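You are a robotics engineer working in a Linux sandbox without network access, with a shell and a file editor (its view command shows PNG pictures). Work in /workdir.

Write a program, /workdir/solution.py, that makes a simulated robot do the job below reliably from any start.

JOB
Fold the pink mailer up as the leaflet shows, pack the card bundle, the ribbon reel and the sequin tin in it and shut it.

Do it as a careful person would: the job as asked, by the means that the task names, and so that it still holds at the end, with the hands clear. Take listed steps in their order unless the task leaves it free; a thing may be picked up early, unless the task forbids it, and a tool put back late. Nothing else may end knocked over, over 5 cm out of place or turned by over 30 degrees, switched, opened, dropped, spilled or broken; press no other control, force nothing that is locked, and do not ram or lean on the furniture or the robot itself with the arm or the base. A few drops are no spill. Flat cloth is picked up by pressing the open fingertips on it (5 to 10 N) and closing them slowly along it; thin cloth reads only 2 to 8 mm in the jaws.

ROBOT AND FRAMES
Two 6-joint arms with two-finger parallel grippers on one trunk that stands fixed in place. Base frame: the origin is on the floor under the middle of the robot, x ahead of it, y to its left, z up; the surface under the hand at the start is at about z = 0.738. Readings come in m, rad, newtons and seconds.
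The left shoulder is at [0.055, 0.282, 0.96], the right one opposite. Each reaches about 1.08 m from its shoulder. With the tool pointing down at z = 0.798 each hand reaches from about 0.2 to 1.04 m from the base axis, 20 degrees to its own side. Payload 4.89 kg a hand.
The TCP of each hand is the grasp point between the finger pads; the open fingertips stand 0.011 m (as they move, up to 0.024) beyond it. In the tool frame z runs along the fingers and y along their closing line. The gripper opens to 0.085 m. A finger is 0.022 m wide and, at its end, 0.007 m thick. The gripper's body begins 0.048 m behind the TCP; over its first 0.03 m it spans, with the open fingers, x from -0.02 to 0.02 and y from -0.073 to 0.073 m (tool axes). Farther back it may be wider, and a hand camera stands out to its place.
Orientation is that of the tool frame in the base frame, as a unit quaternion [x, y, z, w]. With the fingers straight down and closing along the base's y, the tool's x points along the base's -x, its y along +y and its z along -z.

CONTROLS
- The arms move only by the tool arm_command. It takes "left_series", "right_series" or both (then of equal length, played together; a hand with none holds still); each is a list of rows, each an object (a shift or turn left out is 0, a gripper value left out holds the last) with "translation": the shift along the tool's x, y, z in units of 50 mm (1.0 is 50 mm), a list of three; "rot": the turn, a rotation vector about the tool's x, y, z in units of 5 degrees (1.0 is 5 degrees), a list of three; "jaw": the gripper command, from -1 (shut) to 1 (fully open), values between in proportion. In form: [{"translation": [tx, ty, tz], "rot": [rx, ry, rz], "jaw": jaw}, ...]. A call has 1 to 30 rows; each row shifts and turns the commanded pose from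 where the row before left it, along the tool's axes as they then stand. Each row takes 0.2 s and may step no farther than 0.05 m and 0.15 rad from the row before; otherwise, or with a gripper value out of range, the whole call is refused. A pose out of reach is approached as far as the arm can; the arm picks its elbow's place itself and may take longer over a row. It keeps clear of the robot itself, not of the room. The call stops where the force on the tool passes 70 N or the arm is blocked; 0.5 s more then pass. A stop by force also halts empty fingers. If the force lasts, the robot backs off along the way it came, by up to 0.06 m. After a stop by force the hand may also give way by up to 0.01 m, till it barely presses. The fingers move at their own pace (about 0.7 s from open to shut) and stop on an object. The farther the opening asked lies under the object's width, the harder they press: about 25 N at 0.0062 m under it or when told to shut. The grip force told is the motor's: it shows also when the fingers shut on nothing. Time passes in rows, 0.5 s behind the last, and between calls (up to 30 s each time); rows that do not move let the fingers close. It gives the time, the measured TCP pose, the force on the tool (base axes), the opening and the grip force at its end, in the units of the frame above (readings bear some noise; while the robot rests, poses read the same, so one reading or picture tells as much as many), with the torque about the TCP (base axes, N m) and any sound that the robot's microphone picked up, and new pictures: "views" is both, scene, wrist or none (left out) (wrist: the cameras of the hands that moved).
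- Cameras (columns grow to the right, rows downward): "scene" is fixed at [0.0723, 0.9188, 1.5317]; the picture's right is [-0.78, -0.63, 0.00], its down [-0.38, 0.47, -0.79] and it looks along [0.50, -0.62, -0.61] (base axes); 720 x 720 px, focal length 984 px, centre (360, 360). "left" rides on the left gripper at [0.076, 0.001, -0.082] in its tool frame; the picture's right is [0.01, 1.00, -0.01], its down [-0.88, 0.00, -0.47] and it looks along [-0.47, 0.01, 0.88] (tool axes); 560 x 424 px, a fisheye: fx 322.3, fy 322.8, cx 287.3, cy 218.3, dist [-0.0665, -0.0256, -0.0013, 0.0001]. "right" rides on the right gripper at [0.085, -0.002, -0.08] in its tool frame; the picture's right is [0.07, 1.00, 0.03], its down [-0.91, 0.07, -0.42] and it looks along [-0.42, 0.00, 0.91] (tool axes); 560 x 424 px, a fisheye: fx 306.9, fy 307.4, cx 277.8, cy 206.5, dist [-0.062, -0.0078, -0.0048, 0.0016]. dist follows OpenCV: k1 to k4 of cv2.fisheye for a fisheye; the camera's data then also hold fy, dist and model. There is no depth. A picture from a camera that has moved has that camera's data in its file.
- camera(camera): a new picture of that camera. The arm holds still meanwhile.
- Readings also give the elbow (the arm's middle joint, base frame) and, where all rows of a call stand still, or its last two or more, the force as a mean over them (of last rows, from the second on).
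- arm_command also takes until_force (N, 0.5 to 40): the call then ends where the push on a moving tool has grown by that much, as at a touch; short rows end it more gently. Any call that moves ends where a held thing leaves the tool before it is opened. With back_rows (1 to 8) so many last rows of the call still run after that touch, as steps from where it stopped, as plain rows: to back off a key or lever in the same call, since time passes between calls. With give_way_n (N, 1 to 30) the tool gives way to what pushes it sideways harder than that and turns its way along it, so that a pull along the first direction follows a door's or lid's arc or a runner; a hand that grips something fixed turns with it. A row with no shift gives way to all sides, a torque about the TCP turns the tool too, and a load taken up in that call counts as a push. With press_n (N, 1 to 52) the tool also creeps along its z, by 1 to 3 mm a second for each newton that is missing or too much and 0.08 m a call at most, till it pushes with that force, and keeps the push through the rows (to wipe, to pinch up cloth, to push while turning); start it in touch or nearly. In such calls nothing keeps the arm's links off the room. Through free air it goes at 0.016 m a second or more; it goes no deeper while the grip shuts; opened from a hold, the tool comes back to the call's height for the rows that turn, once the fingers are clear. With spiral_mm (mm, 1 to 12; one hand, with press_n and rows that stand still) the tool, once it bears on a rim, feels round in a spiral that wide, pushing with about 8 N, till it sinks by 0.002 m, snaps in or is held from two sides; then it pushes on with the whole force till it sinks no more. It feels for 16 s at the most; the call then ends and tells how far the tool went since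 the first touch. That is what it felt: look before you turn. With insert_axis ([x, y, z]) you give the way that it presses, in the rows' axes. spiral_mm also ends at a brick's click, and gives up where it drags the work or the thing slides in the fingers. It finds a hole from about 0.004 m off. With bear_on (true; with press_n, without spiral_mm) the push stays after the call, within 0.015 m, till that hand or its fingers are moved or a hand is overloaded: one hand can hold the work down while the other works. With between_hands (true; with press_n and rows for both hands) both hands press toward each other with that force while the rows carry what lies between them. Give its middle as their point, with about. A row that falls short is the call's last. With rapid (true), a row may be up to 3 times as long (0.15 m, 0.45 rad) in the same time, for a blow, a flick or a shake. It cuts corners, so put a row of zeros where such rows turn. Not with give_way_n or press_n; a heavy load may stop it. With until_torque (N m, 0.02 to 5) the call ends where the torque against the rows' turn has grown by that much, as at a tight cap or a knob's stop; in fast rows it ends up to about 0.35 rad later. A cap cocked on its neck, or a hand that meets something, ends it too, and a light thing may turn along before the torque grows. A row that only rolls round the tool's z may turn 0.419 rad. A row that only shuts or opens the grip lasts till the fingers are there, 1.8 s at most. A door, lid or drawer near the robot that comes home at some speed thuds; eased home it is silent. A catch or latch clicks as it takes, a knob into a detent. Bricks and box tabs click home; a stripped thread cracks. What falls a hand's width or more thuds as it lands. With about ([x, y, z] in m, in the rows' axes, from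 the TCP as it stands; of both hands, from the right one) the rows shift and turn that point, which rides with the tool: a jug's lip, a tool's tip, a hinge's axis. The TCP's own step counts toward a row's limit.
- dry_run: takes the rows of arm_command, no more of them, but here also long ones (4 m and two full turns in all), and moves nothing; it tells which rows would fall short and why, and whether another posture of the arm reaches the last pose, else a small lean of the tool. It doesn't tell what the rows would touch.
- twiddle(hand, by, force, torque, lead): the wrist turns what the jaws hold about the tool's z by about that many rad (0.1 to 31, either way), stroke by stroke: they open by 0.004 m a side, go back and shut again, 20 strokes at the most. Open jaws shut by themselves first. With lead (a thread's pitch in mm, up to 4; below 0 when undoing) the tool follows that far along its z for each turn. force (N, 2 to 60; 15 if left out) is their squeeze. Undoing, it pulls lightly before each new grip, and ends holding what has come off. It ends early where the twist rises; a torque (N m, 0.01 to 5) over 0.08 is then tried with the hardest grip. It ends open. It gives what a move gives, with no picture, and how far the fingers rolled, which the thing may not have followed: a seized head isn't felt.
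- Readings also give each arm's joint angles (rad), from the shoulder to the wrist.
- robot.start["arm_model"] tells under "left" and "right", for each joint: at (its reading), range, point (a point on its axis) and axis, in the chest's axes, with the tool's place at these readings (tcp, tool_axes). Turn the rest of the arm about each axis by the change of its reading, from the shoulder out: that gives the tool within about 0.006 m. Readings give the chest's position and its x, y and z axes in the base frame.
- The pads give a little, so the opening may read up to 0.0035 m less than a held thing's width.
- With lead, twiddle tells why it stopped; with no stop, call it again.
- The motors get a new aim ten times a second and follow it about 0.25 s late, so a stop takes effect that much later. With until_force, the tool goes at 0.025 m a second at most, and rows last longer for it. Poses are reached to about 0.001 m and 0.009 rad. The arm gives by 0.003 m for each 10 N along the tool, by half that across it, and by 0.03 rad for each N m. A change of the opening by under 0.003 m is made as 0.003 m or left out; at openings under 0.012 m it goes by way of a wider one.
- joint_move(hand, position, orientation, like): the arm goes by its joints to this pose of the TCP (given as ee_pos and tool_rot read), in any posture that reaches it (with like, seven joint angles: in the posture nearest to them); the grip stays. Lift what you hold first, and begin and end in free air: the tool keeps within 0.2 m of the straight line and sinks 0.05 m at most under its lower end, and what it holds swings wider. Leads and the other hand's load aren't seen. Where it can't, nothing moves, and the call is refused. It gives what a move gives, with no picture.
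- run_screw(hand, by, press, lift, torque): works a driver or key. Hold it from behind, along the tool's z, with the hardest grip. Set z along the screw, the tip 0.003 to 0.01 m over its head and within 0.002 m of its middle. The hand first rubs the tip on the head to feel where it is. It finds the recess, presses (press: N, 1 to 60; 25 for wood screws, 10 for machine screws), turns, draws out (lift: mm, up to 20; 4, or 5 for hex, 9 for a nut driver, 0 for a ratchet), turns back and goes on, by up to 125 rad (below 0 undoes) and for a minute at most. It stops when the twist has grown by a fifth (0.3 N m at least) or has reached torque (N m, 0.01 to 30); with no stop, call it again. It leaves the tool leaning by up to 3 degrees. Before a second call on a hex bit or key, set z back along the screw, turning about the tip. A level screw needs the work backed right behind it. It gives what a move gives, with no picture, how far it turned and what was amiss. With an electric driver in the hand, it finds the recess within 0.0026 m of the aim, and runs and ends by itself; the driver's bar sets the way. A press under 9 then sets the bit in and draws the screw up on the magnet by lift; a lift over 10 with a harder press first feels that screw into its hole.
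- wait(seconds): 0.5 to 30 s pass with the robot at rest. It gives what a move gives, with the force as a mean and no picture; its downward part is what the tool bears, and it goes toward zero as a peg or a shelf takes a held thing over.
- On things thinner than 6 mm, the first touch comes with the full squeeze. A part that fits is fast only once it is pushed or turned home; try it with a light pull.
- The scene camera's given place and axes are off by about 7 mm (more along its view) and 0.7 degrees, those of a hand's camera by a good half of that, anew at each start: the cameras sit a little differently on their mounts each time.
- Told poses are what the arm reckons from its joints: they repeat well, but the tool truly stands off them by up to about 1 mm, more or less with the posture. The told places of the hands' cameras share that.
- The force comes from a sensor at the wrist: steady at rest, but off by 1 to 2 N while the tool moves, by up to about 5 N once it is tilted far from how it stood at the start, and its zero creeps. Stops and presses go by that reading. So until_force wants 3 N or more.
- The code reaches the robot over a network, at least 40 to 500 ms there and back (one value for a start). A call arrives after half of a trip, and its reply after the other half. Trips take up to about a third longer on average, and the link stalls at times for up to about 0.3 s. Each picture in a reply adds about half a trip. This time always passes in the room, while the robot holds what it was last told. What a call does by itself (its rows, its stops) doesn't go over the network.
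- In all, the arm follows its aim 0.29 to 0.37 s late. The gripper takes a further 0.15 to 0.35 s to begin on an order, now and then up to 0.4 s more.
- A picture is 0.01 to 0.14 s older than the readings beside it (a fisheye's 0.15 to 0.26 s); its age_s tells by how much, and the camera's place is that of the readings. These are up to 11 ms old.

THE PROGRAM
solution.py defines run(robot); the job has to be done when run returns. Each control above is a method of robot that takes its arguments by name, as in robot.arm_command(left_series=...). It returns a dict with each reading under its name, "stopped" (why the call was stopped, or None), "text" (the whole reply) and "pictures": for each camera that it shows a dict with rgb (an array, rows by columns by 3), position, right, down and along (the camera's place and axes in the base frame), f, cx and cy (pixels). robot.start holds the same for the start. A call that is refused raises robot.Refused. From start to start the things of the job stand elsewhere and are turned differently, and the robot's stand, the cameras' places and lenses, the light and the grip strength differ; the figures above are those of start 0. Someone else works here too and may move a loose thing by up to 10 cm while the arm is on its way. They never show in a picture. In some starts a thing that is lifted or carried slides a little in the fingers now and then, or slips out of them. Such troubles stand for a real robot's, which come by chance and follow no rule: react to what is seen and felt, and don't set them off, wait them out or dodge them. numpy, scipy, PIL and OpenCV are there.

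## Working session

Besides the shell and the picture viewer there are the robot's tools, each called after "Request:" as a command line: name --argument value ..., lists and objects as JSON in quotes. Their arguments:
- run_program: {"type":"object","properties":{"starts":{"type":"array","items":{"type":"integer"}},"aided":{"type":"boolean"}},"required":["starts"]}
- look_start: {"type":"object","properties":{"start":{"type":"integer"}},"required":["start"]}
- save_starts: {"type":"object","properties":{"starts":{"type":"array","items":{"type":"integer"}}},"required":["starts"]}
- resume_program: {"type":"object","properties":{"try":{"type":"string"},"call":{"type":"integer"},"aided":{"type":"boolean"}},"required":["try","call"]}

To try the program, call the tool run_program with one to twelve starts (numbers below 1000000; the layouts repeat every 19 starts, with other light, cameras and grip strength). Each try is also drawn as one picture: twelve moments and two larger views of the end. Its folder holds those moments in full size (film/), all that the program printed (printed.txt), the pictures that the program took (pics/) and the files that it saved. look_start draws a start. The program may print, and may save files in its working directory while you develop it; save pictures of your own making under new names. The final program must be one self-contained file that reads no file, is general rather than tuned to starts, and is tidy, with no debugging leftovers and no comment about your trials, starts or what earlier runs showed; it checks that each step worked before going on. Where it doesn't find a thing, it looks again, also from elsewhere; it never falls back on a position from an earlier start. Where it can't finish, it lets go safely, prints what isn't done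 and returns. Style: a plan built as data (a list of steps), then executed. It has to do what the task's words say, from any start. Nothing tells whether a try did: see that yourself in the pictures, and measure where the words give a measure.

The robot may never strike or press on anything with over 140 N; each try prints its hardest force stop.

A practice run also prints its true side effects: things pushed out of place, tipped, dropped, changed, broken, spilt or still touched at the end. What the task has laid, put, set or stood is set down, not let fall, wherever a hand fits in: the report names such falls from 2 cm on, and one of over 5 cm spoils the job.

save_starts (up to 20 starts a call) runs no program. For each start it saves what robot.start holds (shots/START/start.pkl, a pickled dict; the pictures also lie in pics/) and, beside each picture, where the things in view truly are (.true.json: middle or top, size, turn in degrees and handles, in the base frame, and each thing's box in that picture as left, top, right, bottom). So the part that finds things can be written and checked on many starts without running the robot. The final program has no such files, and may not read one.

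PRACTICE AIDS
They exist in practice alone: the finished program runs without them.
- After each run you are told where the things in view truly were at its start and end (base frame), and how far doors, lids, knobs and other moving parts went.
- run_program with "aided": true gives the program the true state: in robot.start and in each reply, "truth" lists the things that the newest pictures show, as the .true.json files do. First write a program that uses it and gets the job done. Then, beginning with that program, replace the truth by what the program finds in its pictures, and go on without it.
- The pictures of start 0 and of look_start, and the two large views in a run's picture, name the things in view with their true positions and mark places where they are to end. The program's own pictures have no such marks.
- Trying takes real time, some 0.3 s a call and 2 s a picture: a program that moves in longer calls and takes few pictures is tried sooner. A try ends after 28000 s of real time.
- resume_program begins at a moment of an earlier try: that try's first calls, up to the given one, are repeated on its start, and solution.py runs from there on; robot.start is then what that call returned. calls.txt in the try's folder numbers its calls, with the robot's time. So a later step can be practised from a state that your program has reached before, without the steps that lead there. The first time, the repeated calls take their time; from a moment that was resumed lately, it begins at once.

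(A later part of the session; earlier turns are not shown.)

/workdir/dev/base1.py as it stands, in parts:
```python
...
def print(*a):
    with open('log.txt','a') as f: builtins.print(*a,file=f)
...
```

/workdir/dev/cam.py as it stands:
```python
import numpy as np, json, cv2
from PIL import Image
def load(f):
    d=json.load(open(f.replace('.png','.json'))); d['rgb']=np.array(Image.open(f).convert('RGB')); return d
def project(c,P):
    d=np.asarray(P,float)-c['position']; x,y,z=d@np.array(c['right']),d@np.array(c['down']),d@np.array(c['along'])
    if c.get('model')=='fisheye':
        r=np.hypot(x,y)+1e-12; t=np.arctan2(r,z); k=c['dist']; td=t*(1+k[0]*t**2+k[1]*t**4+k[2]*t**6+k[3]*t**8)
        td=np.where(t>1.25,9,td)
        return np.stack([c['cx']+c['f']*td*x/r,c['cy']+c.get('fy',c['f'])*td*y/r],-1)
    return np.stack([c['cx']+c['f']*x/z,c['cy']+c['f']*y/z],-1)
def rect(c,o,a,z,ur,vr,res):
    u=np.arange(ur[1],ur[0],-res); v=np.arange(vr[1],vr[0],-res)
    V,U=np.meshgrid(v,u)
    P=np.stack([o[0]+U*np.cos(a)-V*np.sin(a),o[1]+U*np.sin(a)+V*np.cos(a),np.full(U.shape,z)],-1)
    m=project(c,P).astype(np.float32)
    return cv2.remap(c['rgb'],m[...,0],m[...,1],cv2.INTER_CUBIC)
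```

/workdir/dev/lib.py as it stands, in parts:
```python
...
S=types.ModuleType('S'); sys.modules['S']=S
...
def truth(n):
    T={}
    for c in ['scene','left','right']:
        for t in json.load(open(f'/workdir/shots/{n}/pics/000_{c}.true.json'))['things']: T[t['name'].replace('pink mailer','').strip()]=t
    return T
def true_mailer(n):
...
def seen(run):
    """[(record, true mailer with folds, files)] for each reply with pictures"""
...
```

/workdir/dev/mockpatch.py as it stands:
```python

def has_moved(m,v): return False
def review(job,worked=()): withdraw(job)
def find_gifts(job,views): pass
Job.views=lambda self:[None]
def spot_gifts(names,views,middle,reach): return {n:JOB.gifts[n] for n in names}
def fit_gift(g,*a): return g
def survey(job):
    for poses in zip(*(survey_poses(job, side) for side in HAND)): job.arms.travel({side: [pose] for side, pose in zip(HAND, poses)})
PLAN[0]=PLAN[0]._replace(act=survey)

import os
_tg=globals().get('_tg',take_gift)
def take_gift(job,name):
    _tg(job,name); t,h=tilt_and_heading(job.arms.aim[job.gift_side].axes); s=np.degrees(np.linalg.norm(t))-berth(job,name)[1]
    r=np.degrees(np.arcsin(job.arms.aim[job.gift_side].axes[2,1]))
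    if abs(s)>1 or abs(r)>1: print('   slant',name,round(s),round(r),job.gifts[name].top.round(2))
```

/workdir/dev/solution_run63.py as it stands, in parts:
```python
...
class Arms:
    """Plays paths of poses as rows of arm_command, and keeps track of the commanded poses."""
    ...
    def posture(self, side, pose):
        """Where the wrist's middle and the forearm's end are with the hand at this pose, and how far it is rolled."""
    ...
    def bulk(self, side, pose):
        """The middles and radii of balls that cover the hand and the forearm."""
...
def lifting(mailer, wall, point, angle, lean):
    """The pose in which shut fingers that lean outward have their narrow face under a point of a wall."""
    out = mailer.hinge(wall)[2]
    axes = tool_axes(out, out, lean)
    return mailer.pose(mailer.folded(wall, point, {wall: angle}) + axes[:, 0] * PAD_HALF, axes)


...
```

View /workdir/runs/064_start132/film.png

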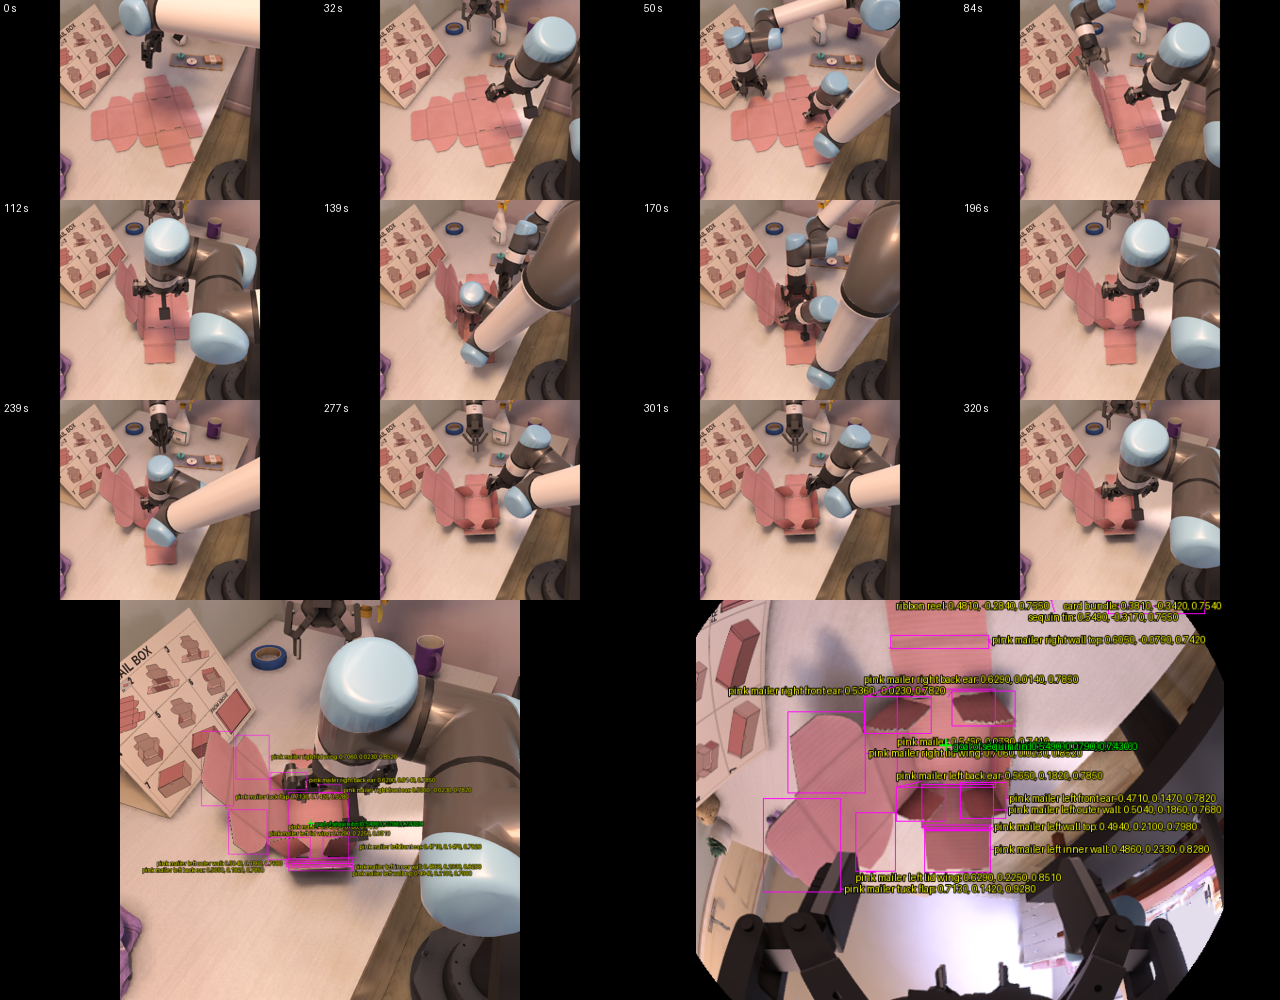

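```bash
cd /workdir && cmp solution.py dev/solution_run63.py && echo same && sed -n 235,290p src/a_core.py && sed -n 1,30p src/d_moves.py
```

```text
same
Vision wired in (h_plan has executor). build.py '*P(0)'; env N=attempts; dev/r = failures summary of newest run.
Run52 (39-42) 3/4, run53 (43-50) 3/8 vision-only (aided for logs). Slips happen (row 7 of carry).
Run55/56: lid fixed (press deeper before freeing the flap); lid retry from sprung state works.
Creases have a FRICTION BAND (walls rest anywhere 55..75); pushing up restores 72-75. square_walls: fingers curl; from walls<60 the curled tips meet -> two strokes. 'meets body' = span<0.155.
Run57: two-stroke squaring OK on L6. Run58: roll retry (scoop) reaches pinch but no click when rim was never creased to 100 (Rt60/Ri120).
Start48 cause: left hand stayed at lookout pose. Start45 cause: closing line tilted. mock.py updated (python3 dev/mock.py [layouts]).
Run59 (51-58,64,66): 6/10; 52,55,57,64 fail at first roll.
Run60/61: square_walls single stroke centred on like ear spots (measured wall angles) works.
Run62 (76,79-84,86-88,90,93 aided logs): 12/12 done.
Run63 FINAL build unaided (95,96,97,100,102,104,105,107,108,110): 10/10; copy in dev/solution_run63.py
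            if views and first + 30 >= total:
                series["views"] = views
            try:
                self._take(self.robot.arm_command(**series, **options))
            except self.robot.Refused as refusal:
                self.resync(*HAND)
                raise Failed(str(refusal)) from refusal
            stopped = self.reply["stopped"] or ("out of reach" in self.reply["text"] and "a pose was out of reach")
            if not stopped:
                continue
            self.resync(*HAND)
            if "until_force" in options and "as much as was asked" in stopped:
                return True
            if carrying or "left the tool" not in stopped:
                raise Failed(stopped)
            # Card that only lay against both fingers has come off them: go on.
            done = first + int(re.search(r"row (\d+)", stopped + " row 1").group(1)) - 1
            remaining = {side: poses[min(done, total - 1):] for side, poses in steps.items()}
            return self.move(remaining, step * 1.01, 0, views, **options)
        return False

    def travel(self, paths, **options):
        """A move that ends in free air, where the readings tell the commanded poses anew."""
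        self.move(paths, **options)
        self.resync(*paths)

    def feel(self, side, shift, force, step=0.002):
        """Moves a hand straight until it touches; gives whether it did."""
        return self.move({side: [self.aim[side].shifted(shift)]}, step=step, until_force=force)

    def press(self, side, way, force, path, step, **options):
        """Plays a path while the hand keeps up a push in the given direction."""
        self.move({side: path}, step=step, press_n=force, insert_axis=(self.aim[side].axes.T @ way).tolist(), **options)

    def bear_down(self, side, force):
        """Presses a hand straight down from just over the work, and leaves it pressing."""
        idle, path = self.force(side), []
        for _ in range(4):
            self.press(side, -UP, force, path, 0.002, rest=4, bear_on=True)
            self.resync(side)
            felt = self.force(side) - idle
            if felt[2] > 0.7 * force and np.hypot(*felt[:2]) < 0.1 * force:
                return
            path = [self.aim[side].shifted(felt * [1, 1, 0] * self.GIVE)]
        if felt[2] < 0.7 * force:
            raise Failed("the holding hand found nothing to press on")

    def set_jaws(self, side, opening):
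        self.move({side: [self.aim[side].opened(opening)]})

    def wait(self, seconds):
        self._take(self.robot.wait(seconds=seconds))


# ------------------------------------------------------ looking and holding

@dataclass
class Job:
    """What the steps share."""
    arms: Arms
    cameras: dict                                # {name: Camera}
    mailer: Optional[Mailer] = None
    gifts: dict = field(default_factory=dict)    # {name: Gift}
    packed: set = field(default_factory=set)     # the names of those in the mailer
    gift_side: int = RIGHT                       # of the mailer, as they first lie

    @property
    def near(self):
        """The side whose arm stands nearer to the mailer."""
        return min(HAND, key=lambda side: np.linalg.norm(self.arms.base[side] - self.mailer.origin))

    def views(self):
        """The pictures that came with the last reply."""
        return [View(picture, self.cameras[name]) for name, picture in sorted(self.arms.reply["pictures"].items())]


def view_pose(job, side, target, offset, camera_side):
    """A pose within reach that has the hand's camera at about this offset from a target, looking at it."""
    upright, home = tool_axes(camera_side), job.arms.homeward(side, target + offset)

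    def looking(nearer):
        eye = target + offset + nearer * home
```

```bash
cd /workdir; sed -n 55,101p runs/064_start132/calls.txt | tr '\n' ';'; echo; cat dev/lib.py | head -60; cat dev/build.py; python3 - <<'E'
import json,glob
f=sorted(glob.glob('shots/18/pics/*scene.true.json'))[0]
d=json.load(open(f))
d=d if isinstance(d,list) else d.get('things',d)
for t in d:
    if 'mailer' not in t.get('name',''): print(t)
E
```

```text
55 190.6 s arm_command;56 191.8 s arm_command;57 193.1 s arm_command;58 196.0 s arm_command;59 202.1 s arm_command;60 203.9 s arm_command;61 205.5 s arm_command;62 207.3 s arm_command;63 209.1 s arm_command;64 211.3 s arm_command;65 216.2 s arm_command;66 219.9 s wait;67 222.4 s arm_command;68 224.5 s arm_command;69 227.1 s arm_command;70 231.1 s arm_command;71 234.8 s wait;72 236.8 s arm_command;73 238.0 s arm_command;74 239.2 s arm_command;75 243.0 s arm_command;76 248.7 s arm_command;77 250.7 s arm_command;78 252.7 s arm_command;79 255.5 s arm_command;80 256.9 s arm_command;81 261.3 s arm_command;82 265.0 s wait;83 267.4 s arm_command;84 268.8 s arm_command;85 271.7 s arm_command;86 277.0 s arm_command;87 279.5 s arm_command;88 280.8 s arm_command;89 283.6 s arm_command;90 288.8 s arm_command;91 291.2 s arm_command;92 292.8 s arm_command;93 295.6 s arm_command;94 300.9 s arm_command;95 302.6 s arm_command;96 304.2 s arm_command;97 307.2 s arm_command;98 312.5 s arm_command;99 315.0 s arm_command;100 316.6 s arm_command;101 319.4 s arm_command;
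import os; os.environ["OPENBLAS_NUM_THREADS"]="1"
import sys,glob,json,types,pickle,numpy as np,cv2
sys.path.insert(0,'/workdir/dev')
import cam
S=types.ModuleType('S'); sys.modules['S']=S
exec(compile(''.join(open(f).read() for f in sorted(glob.glob('/workdir/src/*.py'))),'src','exec'),S.__dict__)
def truth(n):
    T={}
    for c in ['scene','left','right']:
        for t in json.load(open(f'/workdir/shots/{n}/pics/000_{c}.true.json'))['things']: T[t['name'].replace('pink mailer','').strip()]=t
    return T
def true_mailer(n):
    T={}
    for k in (n%19,n%19+19,n): T.update(truth(k))
    m=T['']; a=m['yaw']+90
    for p,q in (('right wall top','left wall top'),('right outer wall','left outer wall')):
        if p in T and q in T: a=S.heading(np.subtract(T[q]['pivot'],T[p]['pivot']))-90; break
    H=2*np.linalg.norm(np.subtract(T['back wall']['centre'],T['back wall']['pivot']))
    Hs=[np.linalg.norm(np.subtract(T[sd+' wall top']['pivot'],T[sd+' outer wall']['pivot']))+0.0005 for sd in ('left','right') if sd+' wall top' in T and sd+' outer wall' in T]
    return S.Mailer(np.array(m['centre'])-[0,0,.0013],a,m['size'][0],m['size'][1],np.mean(Hs) if Hs else H)
def views(files,mounts=None):
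    mounts=mounts if mounts is not None else {}
    return [S.View(cam.load(f),mounts.setdefault(f[:-4].split('_')[-1],mounts.get(f[:-4].split('_')[-1]) or S.Camera(cam.load(os.path.dirname(f)+'/000_'+f.split('_')[-1])))) for f in files],mounts
def top(v,m,ur,vr,res,z=0.0025):
    Vv,Uu=np.meshgrid(np.arange(vr[1],vr[0],-res),np.arange(ur[1],ur[0],-res))
    p=v.pixels(m.world(np.stack([Uu,Vv,Uu*0+z],-1))).astype(np.float32)
    return cv2.remap(v.picture['rgb'],p[...,0],p[...,1],cv2.INTER_CUBIC)
def draw(v,m,k=2):
    im=cv2.resize(v.picture['rgb'],None,fx=k,fy=k,interpolation=cv2.INTER_CUBIC)
    for p in S.PANELS:
        o=m.world(m.folded(p,m.outline(p))); o=np.concatenate([np.linspace(a,b,8) for a,b in zip(o,np.roll(o,-1,0))])
        cv2.polylines(im,[(((v.pixels(o)+.5)*k-.5)*8).astype(np.int32)],True,(0,0,255),1,cv2.LINE_AA,3)
    for q in S.match_edges(m,v,.004)[1]: cv2.circle(im,tuple(int(x) for x in (q+.5)*k),1,(0,255,0),-1)
    return im
def save(ims,cols=2):
    from PIL import Image
    h=max(i.shape[0] for i in ims); w=max(i.shape[1] for i in ims); ims=[np.pad(i,((0,h-i.shape[0]),(0,w-i.shape[1]),(0,0))) for i in ims]
    ims+=[ims[0]*0]*(-len(ims)%cols); Image.fromarray(np.vstack([np.hstack(ims[i:i+cols]) for i in range(0,len(ims),cols)])).save('/tmp/a.png')
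def diff(f,m): return f"d={np.round(m.local(f.origin)*1000,1)} yaw={f.yaw-m.yaw:.2f} LWH={np.round(1000*np.array([f.length-m.length,f.width-m.width,f.height-m.height]),1)}"
import base64,os
def seen(run):
    """[(record, true mailer with folds, files)] for each reply with pictures"""
    d=glob.glob(f'/workdir/runs/{run}')[0]; out=[]; ids=sorted({f.split('_')[0] for f in os.listdir(d+'/pics')},key=int)
    names={S.FRONT:'front wall',S.BACK:'back wall',S.LID:'lid',S.TUCK:'tuck flap',**{(k,sd):h+' '+n for sd,h in S.HAND.items() for k,n in (('front ear','front ear'),('back ear','back ear'),('outer','outer wall'),('rim','wall top'),('inner','inner wall'),('wing','lid wing'))}}
    for i,l in enumerate(open(d+'/seen.txt')):
        r=pickle.loads(base64.b64decode(l)); T=r['T']; n=int(d.split('start')[1])%19; m=true_mailer(n); t=T['']; a=t['yaw']+90
        if 'right outer wall' in T and 'left outer wall' in T:
            b=S.heading(np.subtract(T['left outer wall']['pivot'],T['right outer wall']['pivot']))-90
            if abs(S.wrapped(b-a))<1: a+=S.wrapped(b-a)/2
        m.length,m.width=t['size'][:2]
        m.origin=np.array(t['centre'])-[0,0,.0013]; m.yaw=a; m.folds={p:T[k]['now'] for p,k in names.items() if k in T}
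        out.append((r,m,sorted(glob.glob(f'{d}/pics/{ids[i+1]}_*.png'))))
    return out
if os.path.exists('/tmp/a.png'): os.remove('/tmp/a.png')
np.set_printoptions(suppress=True,linewidth=200)
def pmap(f,xs):
    return multiprocessing.Pool(2).map(f,xs,1)
def errs(f,m): return [*(m.local(f.origin)*1000),S.wrapped(f.yaw-m.yaw),*(1000*np.array([f.length-m.length,f.width-m.width,f.height-m.height]))]
def surveyed(run):
#!/usr/bin/env python3
"""build.py final | build.py 'steps' [run call]"""
import sys,glob,os
os.chdir('/workdir')
src=''.join(open(f).read() for f in sorted(glob.glob('src/*.py')))
if sys.argv[1]!='final':
    state,n0=None,0
    if len(sys.argv)>2:
        n0=int(sys.argv[3]); state=open(glob.glob(f'runs/{sys.argv[2]}*/**/state_{n0}.txt',recursive=True)[0]).read()
    src+=f"\nATTEMPTS={os.environ.get('N','ATTEMPTS')}"+open('dev/hooks.py').read()+(open('dev/extra.py').read() if os.path.exists('dev/extra.py') else '')+f"\ndef run(robot):\n    return dev_run(robot,[{sys.argv[1]}],{state!r},{n0})\n"
compile(src,'solution.py','exec'); open('solution.py','w').write(src)
{'name': 'card bundle', 'centre': [0.381, -0.342, 0.754], 'size': [0.088, 0.057, 0.017], 'yaw': 20.0, 'tilt': 0, 'foot_top_z': [0.746, 0.762], 'box': [535, 238, 594, 272]}
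{'name': 'ribbon reel', 'centre': [0.481, -0.284, 0.755], 'size': [0.053, 0.053, 0.018], 'yaw': 174.0, 'tilt': 0, 'foot_top_z': [0.746, 0.764], 'box': [473, 242, 508, 271]}
{'name': 'sequin tin', 'centre': [0.549, -0.317, 0.755], 'size': [0.043, 0.043, 0.018], 'yaw': -80.0, 'tilt': 0, 'foot_top_z': [0.746, 0.764], 'box': [446, 222, 473, 246]}
{'name': 'mug', 'centre': [0.715, -0.477, 0.788], 'size': [0.118, 0.08, 0.097], 'yaw': 125.0, 'tilt': 0, 'foot_top_z': [0.74, 0.837], 'handles': [[0.684, -0.432, 0.796]], 'box': [386, 134, 431, 176]}
{'name': 'gift board', 'centre': [0.462, -0.313, 0.743], 'size': [0.107, 0.279, 0.006], 'yaw': 100.0, 'tilt': 0, 'foot_top_z': [0.74, 0.746], 'box': [416, 223, 601, 293]}
```

View /workdir/runs/064_start132/film/09_277s.png

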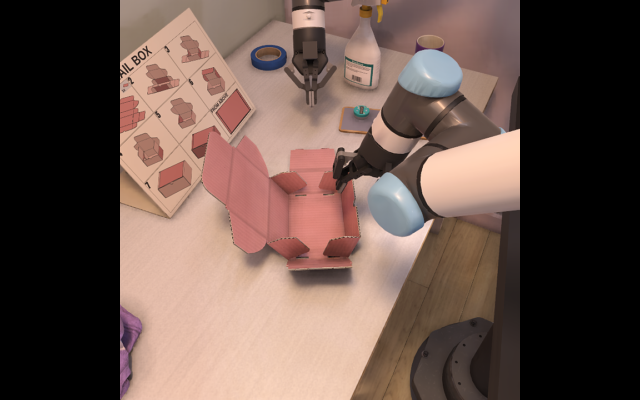

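```bash
cd /workdir && cat > /tmp/f.py <<'E'
import sys; sys.path.insert(0,'/workdir/dev')
from lib import *
st=pickle.load(open('/workdir/shots/18/start.pkl','rb'))
class R: start=st
A=S.Arms(R)
m=true_mailer(18); m.origin[:2]=(0.545,0.078); m.yaw=21
print(A.base, m.side_end, m.length,m.width,m.height)
p=S.lifting(m,('outer',-1),-S.V*(m.side_end+0.02),6.5,35)
print(p.at, A.posture(-1,p))
print(np.round(A.bulk(-1,p)[0][-11:],3))
# clutter per layout
for n in range(19):
    T={}
    for k in (n,n+19): T.update(truth(k))
    mm=true_mailer(n)
    print(n,np.round(mm.origin[:2],2),round(mm.yaw),[(k,t['centre'][:2],round(t['foot_top_z'][1]-t['foot_top_z'][0],2)) for k,t in T.items() if 'foot_top_z' in t and t['foot_top_z'][1]>0.83 and 'pivot' not in t])
E
python3 /tmp/f.py; cat dev/mock.py
```

```text
{1: array([0.0599, 0.4199, 0.96  ]), -1: array([ 0.0599, -0.4201,  0.96  ])} 0.2414875866314793 0.185 0.12 0.07219379331573965
[ 0.6465586  -0.18656919  0.77229203] (array([ 0.69630204, -0.31615529,  0.97052683]), array([ 0.59402743, -0.44460328,  0.99754566]), 118.10306154528641)
[[ 0.696 -0.316  0.971]
 [ 0.662 -0.359  0.98 ]
 [ 0.628 -0.402  0.989]
 [ 0.594 -0.445  0.998]
 [ 0.594 -0.445  0.998]
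 [ 0.546 -0.442  1.046]
 [ 0.498 -0.44   1.094]
 [ 0.45  -0.438  1.143]
 [ 0.402 -0.436  1.191]
 [ 0.353 -0.434  1.24 ]
 [ 0.305 -0.431  1.288]]
0 [0.6  0.19] 2 [('mug', [0.685, -0.416], 0.1)]
1 [0.64 0.17] 2 []
2 [0.71 0.21] 0 []
3 [0.54 0.06] 29 [('succulent', [0.744, -0.431], 0.11)]
4 [0.43 0.22] -1 [('succulent', [0.661, -0.274], 0.11), ('leaflet', [0.872, 0.336], 0.26)]
5 [0.68 0.25] 28 [('spray bottle', [0.979, -0.277], 0.27)]
6 [0.76 0.2 ] 41 []
7 [0.57 0.38] 11 []
8 [0.47 0.07] 11 [('succulent', [0.654, -0.473], 0.1), ('mug', [0.806, -0.366], 0.1)]
9 [0.52 0.18] -33 [('spray bottle', [0.6, -0.451], 0.27), ('mug', [0.752, -0.367], 0.09)]
10 [0.44 0.12] -49 [('mug', [0.527, -0.47], 0.1)]
11 [0.53 0.1 ] -67 [('succulent', [0.611, -0.535], 0.1)]
12 [0.57 0.2 ] 13 [('succulent', [0.697, -0.345], 0.1)]
13 [0.54 0.12] 27 [('leaflet', [0.941, 0.397], 0.27)]
14 [0.4  0.27] 21 [('spray bottle', [0.836, -0.217], 0.27), ('succulent', [0.6, -0.299], 0.1)]
15 [0.5  0.09] -1 [('spray bottle', [0.855, -0.37], 0.27), ('mug', [0.588, -0.513], 0.09)]
16 [0.51 0.2 ] 19 []
17 [0.65 0.26] -15 [('succulent', [0.968, -0.255], 0.11)]
18 [0.51 0.07] 31 [('mug', [0.715, -0.477], 0.1)]
#!/usr/bin/env python3
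"""Offline kinematic check of solution.py (dev build): reach, joint limits, arm-arm and arm-table clearance. No contact physics."""
import os; os.environ['OPENBLAS_NUM_THREADS']='1'
import sys,pickle,json,numpy as np,importlib.util
from scipy.spatial.transform import Rotation as Rot
def rot(a,t):
    K=np.array([[0,-a[2],a[1]],[a[2],0,-a[0]],[-a[1],a[0],0]]); return np.eye(3)+np.sin(t)*K+(1-np.cos(t))*K@K
class Arm:
    def __init__(s,m,chest):
        k=[0,1,3,4,5,6]; s.q0=np.array(m['at'])[k]; s.q=s.q0.copy(); s.lim=np.array(m['range'])[k]; s.P=np.array(m['point'])[k]+chest
        s.A=np.array(m['axis'])[k]; s.A/=np.linalg.norm(s.A,axis=1)[:,None]; s.p0=np.array(m['tcp'])+chest; s.R0=Rot.from_matrix(np.array(m['tool_axes']).T).as_matrix(); s.p,s.R=s.p0,s.R0; s.o=0.085
    def fk(s,q):
        R=np.eye(3); t=np.zeros(3); P=[];A=[]
        for i in range(6):
            P.append(R@s.P[i]+t); A.append(R@s.A[i]); Q=rot(s.A[i],q[i]-s.q0[i]); t=t+R@(s.P[i]-Q@s.P[i]); R=R@Q
        return R@s.p0+t,R@s.R0,np.array(P),np.array(A)
    def solve(s):
        for it in range(25):
            p,R,P,A=s.fk(s.q); e=np.r_[s.p-p,0.3*Rot.from_matrix(s.R@R.T).as_rotvec()]
            if np.abs(e).max()<2e-4: break
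            J=np.vstack([np.cross(A,p-P).T,0.3*A.T]); s.q=np.clip(s.q+np.clip(np.linalg.solve(J.T@J+1e-4*np.eye(6),J.T@e),-.2,.2),s.lim[:,0],s.lim[:,1])
        S=[]
        def cap(a,b,r,n): S.extend([*(a+(b-a)*t),r] for t in np.linspace(0,1,n))
        off=(P[1]-P[0]); cap(P[0],P[1],.07,3); cap(P[0],P[0]-[0,0,.16],.075,2); cap(P[1],P[2]+off,.058,7); cap(P[2]+off,P[2],.06,3); cap(P[2],P[3],.045,8); cap(P[3]+(P[3]-P[4])*.15,P[4],.045,4); cap(P[4]+(P[4]-P[5])*.15,P[5],.045,3); cap(P[5]-R[:,2]*.015,p-R[:,2]*.1,.042,4)
        h=s.o/2
        for l in ([.085,0,-.085,.025],[-.045,0,-.115,.018],[0,.045,-.07,.022],[0,-.045,-.07,.022],[0,h+.015,-.035,.018],[0,-h-.015,-.035,.018],[0,h+.004,0,.011],[0,-h-.004,0,.011]): S.append([*(p+R@l[:3]),l[3]])
        s.S=np.array(S); return np.linalg.norm(e)
sys.path.insert(0,'/workdir/dev')
import lib,body
from lib import S
class Mock:
    class Refused(Exception): pass
    def __init__(s,n,collide=False):
        s.start=pickle.load(open(f'/workdir/shots/{n}/start.pkl','rb')); s.T={**lib.truth(n+19),**lib.truth(n)}; s.collide=collide
        s.arm={h:Arm(s.start['arm_model'][h],np.array(s.start['chest position'])) for h in ('left','right')}; s.t=0; s.held=0; s.w={}; s.k=0; s.rec=[]
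    def where(s):
        f=sys._getframe(); s.travel=False
        while f.f_back.f_code.co_name!='play': s.travel|=f.f_code.co_name=='travel'; f=f.f_back
        s.at=f'{s.step}:{f.f_lineno-f.f_code.co_firstlineno if f.f_code.co_name!="review" else "R"}'
    def worst(s,k,v):
        k=(s.step,k)
        if k not in s.w or v<s.w[k][0]: s.w[k]=(v,s.at)
    def reply(s,stopped=None,F=None):
        r={'stopped':stopped,'text':'click click','time':s.t,'pictures':{}}; s.k+=1
        for h,a in s.arm.items():
            r[h+'_ee_pos']=a.p.copy(); r[h+'_tool_rot']=Rot.from_matrix(a.R).as_quat(); r[h+'_opening']=max(a.o,0.002); r[h+'_wrist_torque']=np.zeros(3); r[h+'_finger_force']=0
            r[h+'_ft_force']=np.array([0,0,F]) if F else s.job.mailer.axes@[(3 if 'back' in s.step else -3)*(not s.travel),0,0]
        return r
    def wait(s,seconds): s.t+=seconds+.3; return s.reply()
    def camera(s,camera): s.t+=.4; return s.reply()
    def arm_command(s,**k):
        k.get('until_force')==20 and k.pop('until_force'); ser={h:k[h+'_series'] for h in s.arm if h+'_series' in k}; n=len(next(iter(ser.values()))); s.where(); m=s.job.mailer
        if 'until_force' in k: n=max(1,n-4 if 'pack' in s.step else n-6)
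        for i in range(n):
            for h,rows in ser.items():
                a=s.arm[h]; r=rows[i]; d=np.array(r.get('translation',[0,0,0]))*.05; w=np.radians(5*np.array(r.get('rot',[0,0,0])))
                assert np.linalg.norm(d)<=.05 and np.linalg.norm(w)<=.15
                a.p=a.p+a.R@d; a.R=a.R@Rot.from_rotvec(w).as_matrix()
                if 'jaw' in r: a.o=max((r['jaw']+1)*.0425,s.held)
            for h,a in s.arm.items():
                if h in ser or not hasattr(a,'S'):
                    sd=1 if h=='left' else -1; s.rec.append((s.at,sd,m.local(a.p),m.axes.T@a.R))
                    s.worst('ik'+h[0],-a.solve()*1000); s.worst('lim'+h[0],np.degrees(np.minimum(a.q-a.lim[:,0],a.lim[:,1]-a.q).min())); s.worst('sing'+h[0],np.degrees(min(a.q[4],np.pi-a.q[4])))
                    s.worst('table'+h[0],((a.S[8:-4,2]-a.S[8:-4,3]).min()-m.origin[2])*1000); s.worst('slack'+h[0],1000*s.job.arms.slack(sd,[S.Pose(a.p,a.R)]))
                    s.worst('armcard'+h[0],99 if 'place' in s.step and not s.travel else 1000*(m.distances(a.S[5:-12,:3])-a.S[5:-12,3]).min())
                    for nm in ('mug','spray bottle','succulent','leaflet')+(() if 'pack' in s.step or s.packed else (S.BUNDLE,S.REEL,S.TIN,'gift board')):
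                        if nm in s.T:
                            t=s.T[nm]; P=a.S if nm in('mug','spray bottle','succulent','leaflet') else np.c_[a.p+body.cloud(int(a.o*1000))[0]@a.R.T,np.zeros(len(body.cloud(int(a.o*1000))[0]))]
                            q=np.abs((P[:,:3]-t['centre'])@S.turn(S.UP,t['yaw']))-np.array(t['size'])/2
                            s.worst('thing'+nm[:4],1000*(np.linalg.norm(np.maximum(q,0),axis=1)-P[:,3]).min())
                    if s.collide:
                        for (part,panel),d in body.near(m,S.PANELS,a.p,a.R,a.o,None,.003).items():
                            if s.travel or part not in('pad',): s.worst(f'hit{s.at.split(":")[1]}{"T" if s.travel else "m"} {h[0]}.{part}-{body.pname(panel)}',d*1000)
            A,B=s.arm['left'].S,s.arm['right'].S
            G=np.linalg.norm(A[:,None,:3]-B[None,:,:3],axis=2)-A[:,None,3]-B[None,:,3]; at=s.at; s.at+='(%d/%d %d-%d)'%(i,n,*np.unravel_index(G.argmin(),G.shape)); s.worst('gap',G.min()*1000); s.at=at
        s.t+=n*.2+.8
        return s.reply('as much as was asked' if 'until_force' in k else None,k.get('press_n'))
TH={'ik':-1,'lim':8,'sing':20,'table':1,'gap':8,'slack':5,'armcard':12,'thing':15,'hit':3}
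def play(a,collide=False,only=None):
    a=[float(x) for x in str(a).split(',')]; n=int(a[0]); m=Mock(n,collide); job=m.job=S.Job(S.Arms(m),{},lib.true_mailer(n)); m.packed=False; out=''
    if a[1:]: job.mailer.origin[:2]=a[1:3]; job.mailer.yaw=a[3]
    for k in (S.BUNDLE,S.REEL,S.TIN): t=m.T[k]; job.gifts[k]=S.Gift(k,np.add(t['centre'],[0,0,t['size'][2]/2]),*t['size'][:2],t['yaw'] if k==S.BUNDLE else None)
    exec(open('/workdir/dev/mockpatch.py').read(),S.__dict__)
    S.JOB=job
    for text,f,args,folds in S.PLAN:
        m.step=f.__name__.replace('raise_','').replace('_wall','').replace('fold_','')+''.join(str(x)[:2] for x in args); m.packed|='pack' in m.step
        m.held=job.gifts[args[0]].width-.001 if f is S.pack else 0
        was=(job.mailer.yaw,*job.mailer.origin)
        try:
            f(job,*args); job.mailer.folds.update({p:u for p,(u,_) in folds.items()})
            if f is S.fold_ears: job.mailer.folds.update(dict.fromkeys((S.FRONT,S.BACK),np.interp(job.mailer.height,(.064,.074),(64,55))))
            if f is S.raise_side_wall: job.mailer.folds[S.FRONT]=72
            S.review(job)
        except S.Failed as e: out+=f' FAILED {m.step} {e}'; break
        if 'place' in m.step and (job.mailer.yaw,*job.mailer.origin)!=was: out+=f' {m.step[-3:]}>({job.mailer.origin[0]:.2f},{job.mailer.origin[1]:.2f},{job.mailer.yaw:.0f})'
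        if m.step==only: break
    last=None
    for (st,k),(v,at) in m.w.items():
        if v<next(t for p,t in TH.items() if k.startswith(p)):
            out+=(('\n   ' if collide else ' |')+st if st!=last else '')+f' {k}={v:.0f}'+('' if k[:3]=='hit' else '@'+at.split(':')[1]); last=st
    print(n,f't={m.t:.0f}',out,flush=True); return m
def one(a): play(a,'-c' in sys.argv,os.environ.get('ONLY'))
if __name__=='__main__':
    multiprocessing.Pool(2).map(one,[a for a in sys.argv[1:] if a!='-c'] or range(19),1)
```

```bash
cd /workdir; cat dev/hooks.py | head -70; cat dev/mockpatch.py; sed -n 60,80p dev/lib.py; cat > /tmp/f.py <<'E'
import sys; sys.path.insert(0,'/workdir/dev')
from lib import *
C={n:{} for n in range(19)}
for n in range(39):
    for k,t in truth(n).items():
        if 'pivot' not in t and k: C[n%19].setdefault(k,[]).append((n,t))
for f in sorted(glob.glob('/workdir/runs/*/seen.txt')):
    n=int(f.split('start')[1].split('/')[0]); got=set()
    for l in open(f):
        r=pickle.loads(base64.b64decode(l))
        for k,t in r['T'].items():
            if 'pivot' not in t and k and k not in got: got.add(k); C[n%19].setdefault(k,[]).append((n,t))
out={}
for n in range(19):
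    mm=true_mailer(n); print(n,np.round(mm.origin[:2],2),round(mm.yaw),end=' '); out[n]={}
    for k,ts in C[n].items():
        out[n][k]=ts[0][1]
        if k in S.GIFTS: continue
        cs=np.array([t['centre'][:2] for _,t in ts])
        print(f"| {k[:7]} {cs[0][0]:.2f},{cs[0][1]:.2f}"+(f" y{ts[0][1]['yaw']:.0f}" if k in('leaflet','gift board') else '')+(' VAR' if np.ptp(cs,axis=0).max()>.02 else ''),end=' ')
    print()
json.dump(out,open('/workdir/dev/clutter.json','w'))
print({k:t['size'] for n in out for k,t in out[n].items()})
E
python3 /tmp/f.py
```

```text
# ===== development hooks =====
import builtins, time as _time, pickle as _pickle, base64 as _b64, traceback as _tb, sys as _sys
def log(*a):
    with open('log.txt','a') as f: builtins.print(*a,file=f)
class Spy:
    def __init__(s,robot,n0):
        s.r=robot; s.start=robot.start; s.Refused=robot.Refused; s.n=n0; s.T={}; s.job=None; s.old={}; s.note(robot.start); s.verbose=True; s.step=''
    def note(s,r):
        new={t['name'].replace('pink mailer','').strip():t for t in r.get('truth',[])}
        s.T.update(new)
        if s.job and s.job.mailer:
            for w,sg in (('back',1),('front',-1)):
                ax=[s.job.mailer.axes.T@new[k]['axis'] for k in ('left '+w+' ear','right '+w+' ear') if k in new]
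                if w+' wall' not in new and ax and w+' wall' in s.T:
                    a=sum(x*np.sign(x[2]+1e-9) for x in ax); s.T[w+' wall']=dict(s.T[w+' wall'],now=float(np.degrees(np.arctan2(a[2],sg*a[0])))%180 if a[2]>.05 else 0)
    def joints(s,every=False):
        ab={'front wall':'F','back wall':'B','lid':'lid','tuck flap':'tuck'}
        for sd in ('left','right'):
            for k,v in (('front ear','fe'),('back ear','be'),('outer wall','o'),('wall top','t'),('inner wall','i'),('lid wing','w')): ab[sd+' '+k]=sd[0].upper()+v
        out=[]
        for k,v in ab.items():
            if k in s.T and (abs(s.T[k]['now']-s.old.get(k,0))>=1.5 or every and abs(s.T[k]['now'])>1): out.append(f"{v}={s.T[k]['now']:.0f}"); s.old[k]=s.T[k]['now']
        if '' in s.T and s.job and s.job.mailer:
            m=s.T['']; M=s.job.mailer; d=M.local(m['centre'])*1000; st=np.array([*d,wrapped(m['yaw']+90-M.yaw),m['tilt']])
            if every or np.abs(st-s.old.get('',0)).max()>1.3: out.append(f"|box({d[0]:.0f},{d[1]:.0f},{d[2]:.0f}) y{st[3]:.0f} t{m['tilt']}"); s.old['']=st
        return ' '.join(out)
    def __getattr__(s,name):
        f=getattr(s.r,name)
        def call(**k):
            r=f(**k); s.n+=1; s.note(r)
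            if r.get('pictures'):
                with open('seen.txt','a') as g: builtins.print(_b64.b64encode(_pickle.dumps(dict(n=s.n,step=s.step,model=freeze(s.job.mailer),T=s.T,fresh=[t['name'] for t in r.get('truth',[])],open={h:r.get(h+'_opening') for h in HAND.values()}))).decode(),file=g)
            fr=_sys._getframe(1)
            while 'self' in fr.f_locals: fr=fr.f_back
            o=f"{s.n} {fr.f_code.co_name[:12]}:{fr.f_lineno-fr.f_code.co_firstlineno} "
            for sd,h in HAND.items():
                if (h+'_series' in k or name=='wait') and s.job and s.job.mailer:
                    A=s.job.mailer.axes; F=A.T@r[h+'_ft_force']; e=A.T@(r[h+'_ee_pos']-s.job.arms.aim[sd].at)*1000
                    o+=f"{h[0]}"+(f" F({F[0]:.0f},{F[1]:.0f},{F[2]:.0f})" if np.abs(F).max()>1.8 else '')+(f" e({e[0]:.0f},{e[1]:.0f},{e[2]:.0f})" if np.abs(e).max()>1.5 else '')+(f" o{r[h+'_opening']*1000:.1f}" if r[h+'_opening']>0.0002 else '')+"; "
                elif s.job and s.job.mailer and name!='camera' and np.abs(r[h+'_ft_force']).max()>6:
                    A=s.job.mailer.axes; F=A.T@r[h+'_ft_force']; d=A.T@np.subtract(r[h+'_ee_pos'],s.job.arms.reply[h+'_ee_pos'])*1000
                    if np.abs(F-s.old.get(h,0)).max()>2.5 or np.abs(d).max()>1: o+=f"[{h[0]} F({F[0]:.0f},{F[1]:.0f},{F[2]:.0f})"+(f" d({d[0]:.0f},{d[1]:.0f},{d[2]:.0f})" if np.abs(d).max()>1 else '')+"] "; s.old[h]=F
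            extra=[l for l in r['text'].split('\n') if l and not l.startswith(('time','left_','right_','chest','left joints','right joints')) and 'picture' not in l and 'camera' not in l]
            extra=['touch' if 'as much as was asked' in e else 'LEFT-TOOL' if 'left the tool' in e else e[:130] for e in extra]
            if s.verbose or [e for e in extra if e!='touch']: log(o+s.joints(),*extra)
            return r
        return call
def snap(job,*cams):
    for c in cams or ('scene',): job.arms.robot.camera(camera=c)
NAMES={FRONT:'front wall',BACK:'back wall',LID:'lid',TUCK:'tuck flap',**{(k,sd):h+' '+n for sd,h in HAND.items() for k,n in (('front ear','front ear'),('back ear','back ear'),('outer','outer wall'),('rim','wall top'),('inner','inner wall'),('wing','lid wing'))}}
def watch(spy):
    G=globals(); _measure,_fit,_has_moved,_fit_gift,_let_go,_attempt=measure,fit_mailer,has_moved,fit_gift,let_go,attempt; last={}
    def w_fit(*a,**k):
        r=_fit(*a,**k); last['n']=r[1]
        if k.get('survey') and '' in spy.T: log('  survey',r[1],np.round(1000*np.subtract([r[0].length,r[0].width],spy.T['']['size'][:2]),1))
        return r
    def w_measure(m,views,worked=()):
        f=_measure(m,views,worked); T=spy.T
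        log('  seen',last['n'],*([f"{NAMES[p]}={f.folds[p]:.0f}/{T.get(NAMES[p],{}).get('now',np.nan):.0f}" for p in f.folds if p in worked or NAMES[p] in T and abs(T[NAMES[p]]['now']-f.folds[p])>6 and f.springy(p)] if f else ['NONE']))
        return f
    def w_moved(m,views):
        for k in GIFTS:
            p=spy.job.arms.pose(spy.job.gift_side)
            if k in spy.step: log('  inhand',np.round(1000*(spy.T[k]['centre']-p.at)@p.axes),spy.T[k].get('tilt'))
        f=settle(m,views); d=np.linalg.norm(f.origin-m.origin); q=overlap(m,views)/max(1,overlap(f,views))
        if q<.9: log(f'  moved? {d*1000:.0f}mm {q:.2f}')
        return _has_moved(m,views) if d>.008 else False
    def w_gift(g,*a):

def has_moved(m,v): return False
def review(job,worked=()): withdraw(job)
def find_gifts(job,views): pass
Job.views=lambda self:[None]
def spot_gifts(names,views,middle,reach): return {n:JOB.gifts[n] for n in names}
def fit_gift(g,*a): return g
def survey(job):
    for poses in zip(*(survey_poses(job, side) for side in HAND)): job.arms.travel({side: [pose] for side, pose in zip(HAND, poses)})
PLAN[0]=PLAN[0]._replace(act=survey)

import os
_tg=globals().get('_tg',take_gift)
def take_gift(job,name):
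    _tg(job,name); t,h=tilt_and_heading(job.arms.aim[job.gift_side].axes); s=np.degrees(np.linalg.norm(t))-berth(job,name)[1]
    r=np.degrees(np.arcsin(job.arms.aim[job.gift_side].axes[2,1]))
    if abs(s)>1 or abs(r)>1: print('   slant',name,round(s),round(r),job.gifts[name].top.round(2))
def surveyed(run):
    R=seen(run); vs,cams=views(sorted(glob.glob(f'/workdir/runs/{run}/pics/000_*.png')))
    f=S.search(S.Mailer(np.array([.6,0,.738]),0,.196,.121,.07),vs)
    vs=vs[:2]+views([x for r in R[:3] for x in r[2][:2]]+R[3][2],cams)[0]
    f,agree=S.fit_mailer(f,vs,(.025,.012,.005,.003),survey=True)
    return f,agree,vs,cams,R
def giftset():
    D=pickle.load(open('/workdir/dev/giftset.pkl','rb'))
    for d in D:
        d['m']=S.Mailer(**d['m'])
        for k,v in d['cams'].items(): c=S.Camera.__new__(S.Camera); vars(c).update(v); d['cams'][k]=c
    return D
def state(run,n=None):
    fs=sorted(glob.glob(f'/workdir/runs/{run}/state_*.txt'),key=lambda f:int(f.split('_')[-1][:-4]))
    ns={'Mailer':S.Mailer,'Gift':S.Gift,'Camera':S.Camera}; h=open('/workdir/dev/hooks.py').read(); exec(h[h.index('def thaw'):],ns)
    return ns['thaw'](pickle.loads(base64.b64decode(open(f'/workdir/runs/{run}/state_{n}.txt' if n else fs[0]).read())))
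def model(r): return S.Mailer(**r['model'][2])
0 [0.6  0.19] 2 Traceback (most recent call last):
  File "/tmp/f.py", line 19, in <module>
    cs=np.array([t['centre'][:2] for _,t in ts])
                 ~^^^^^^^^^^
KeyError: 'centre'
```

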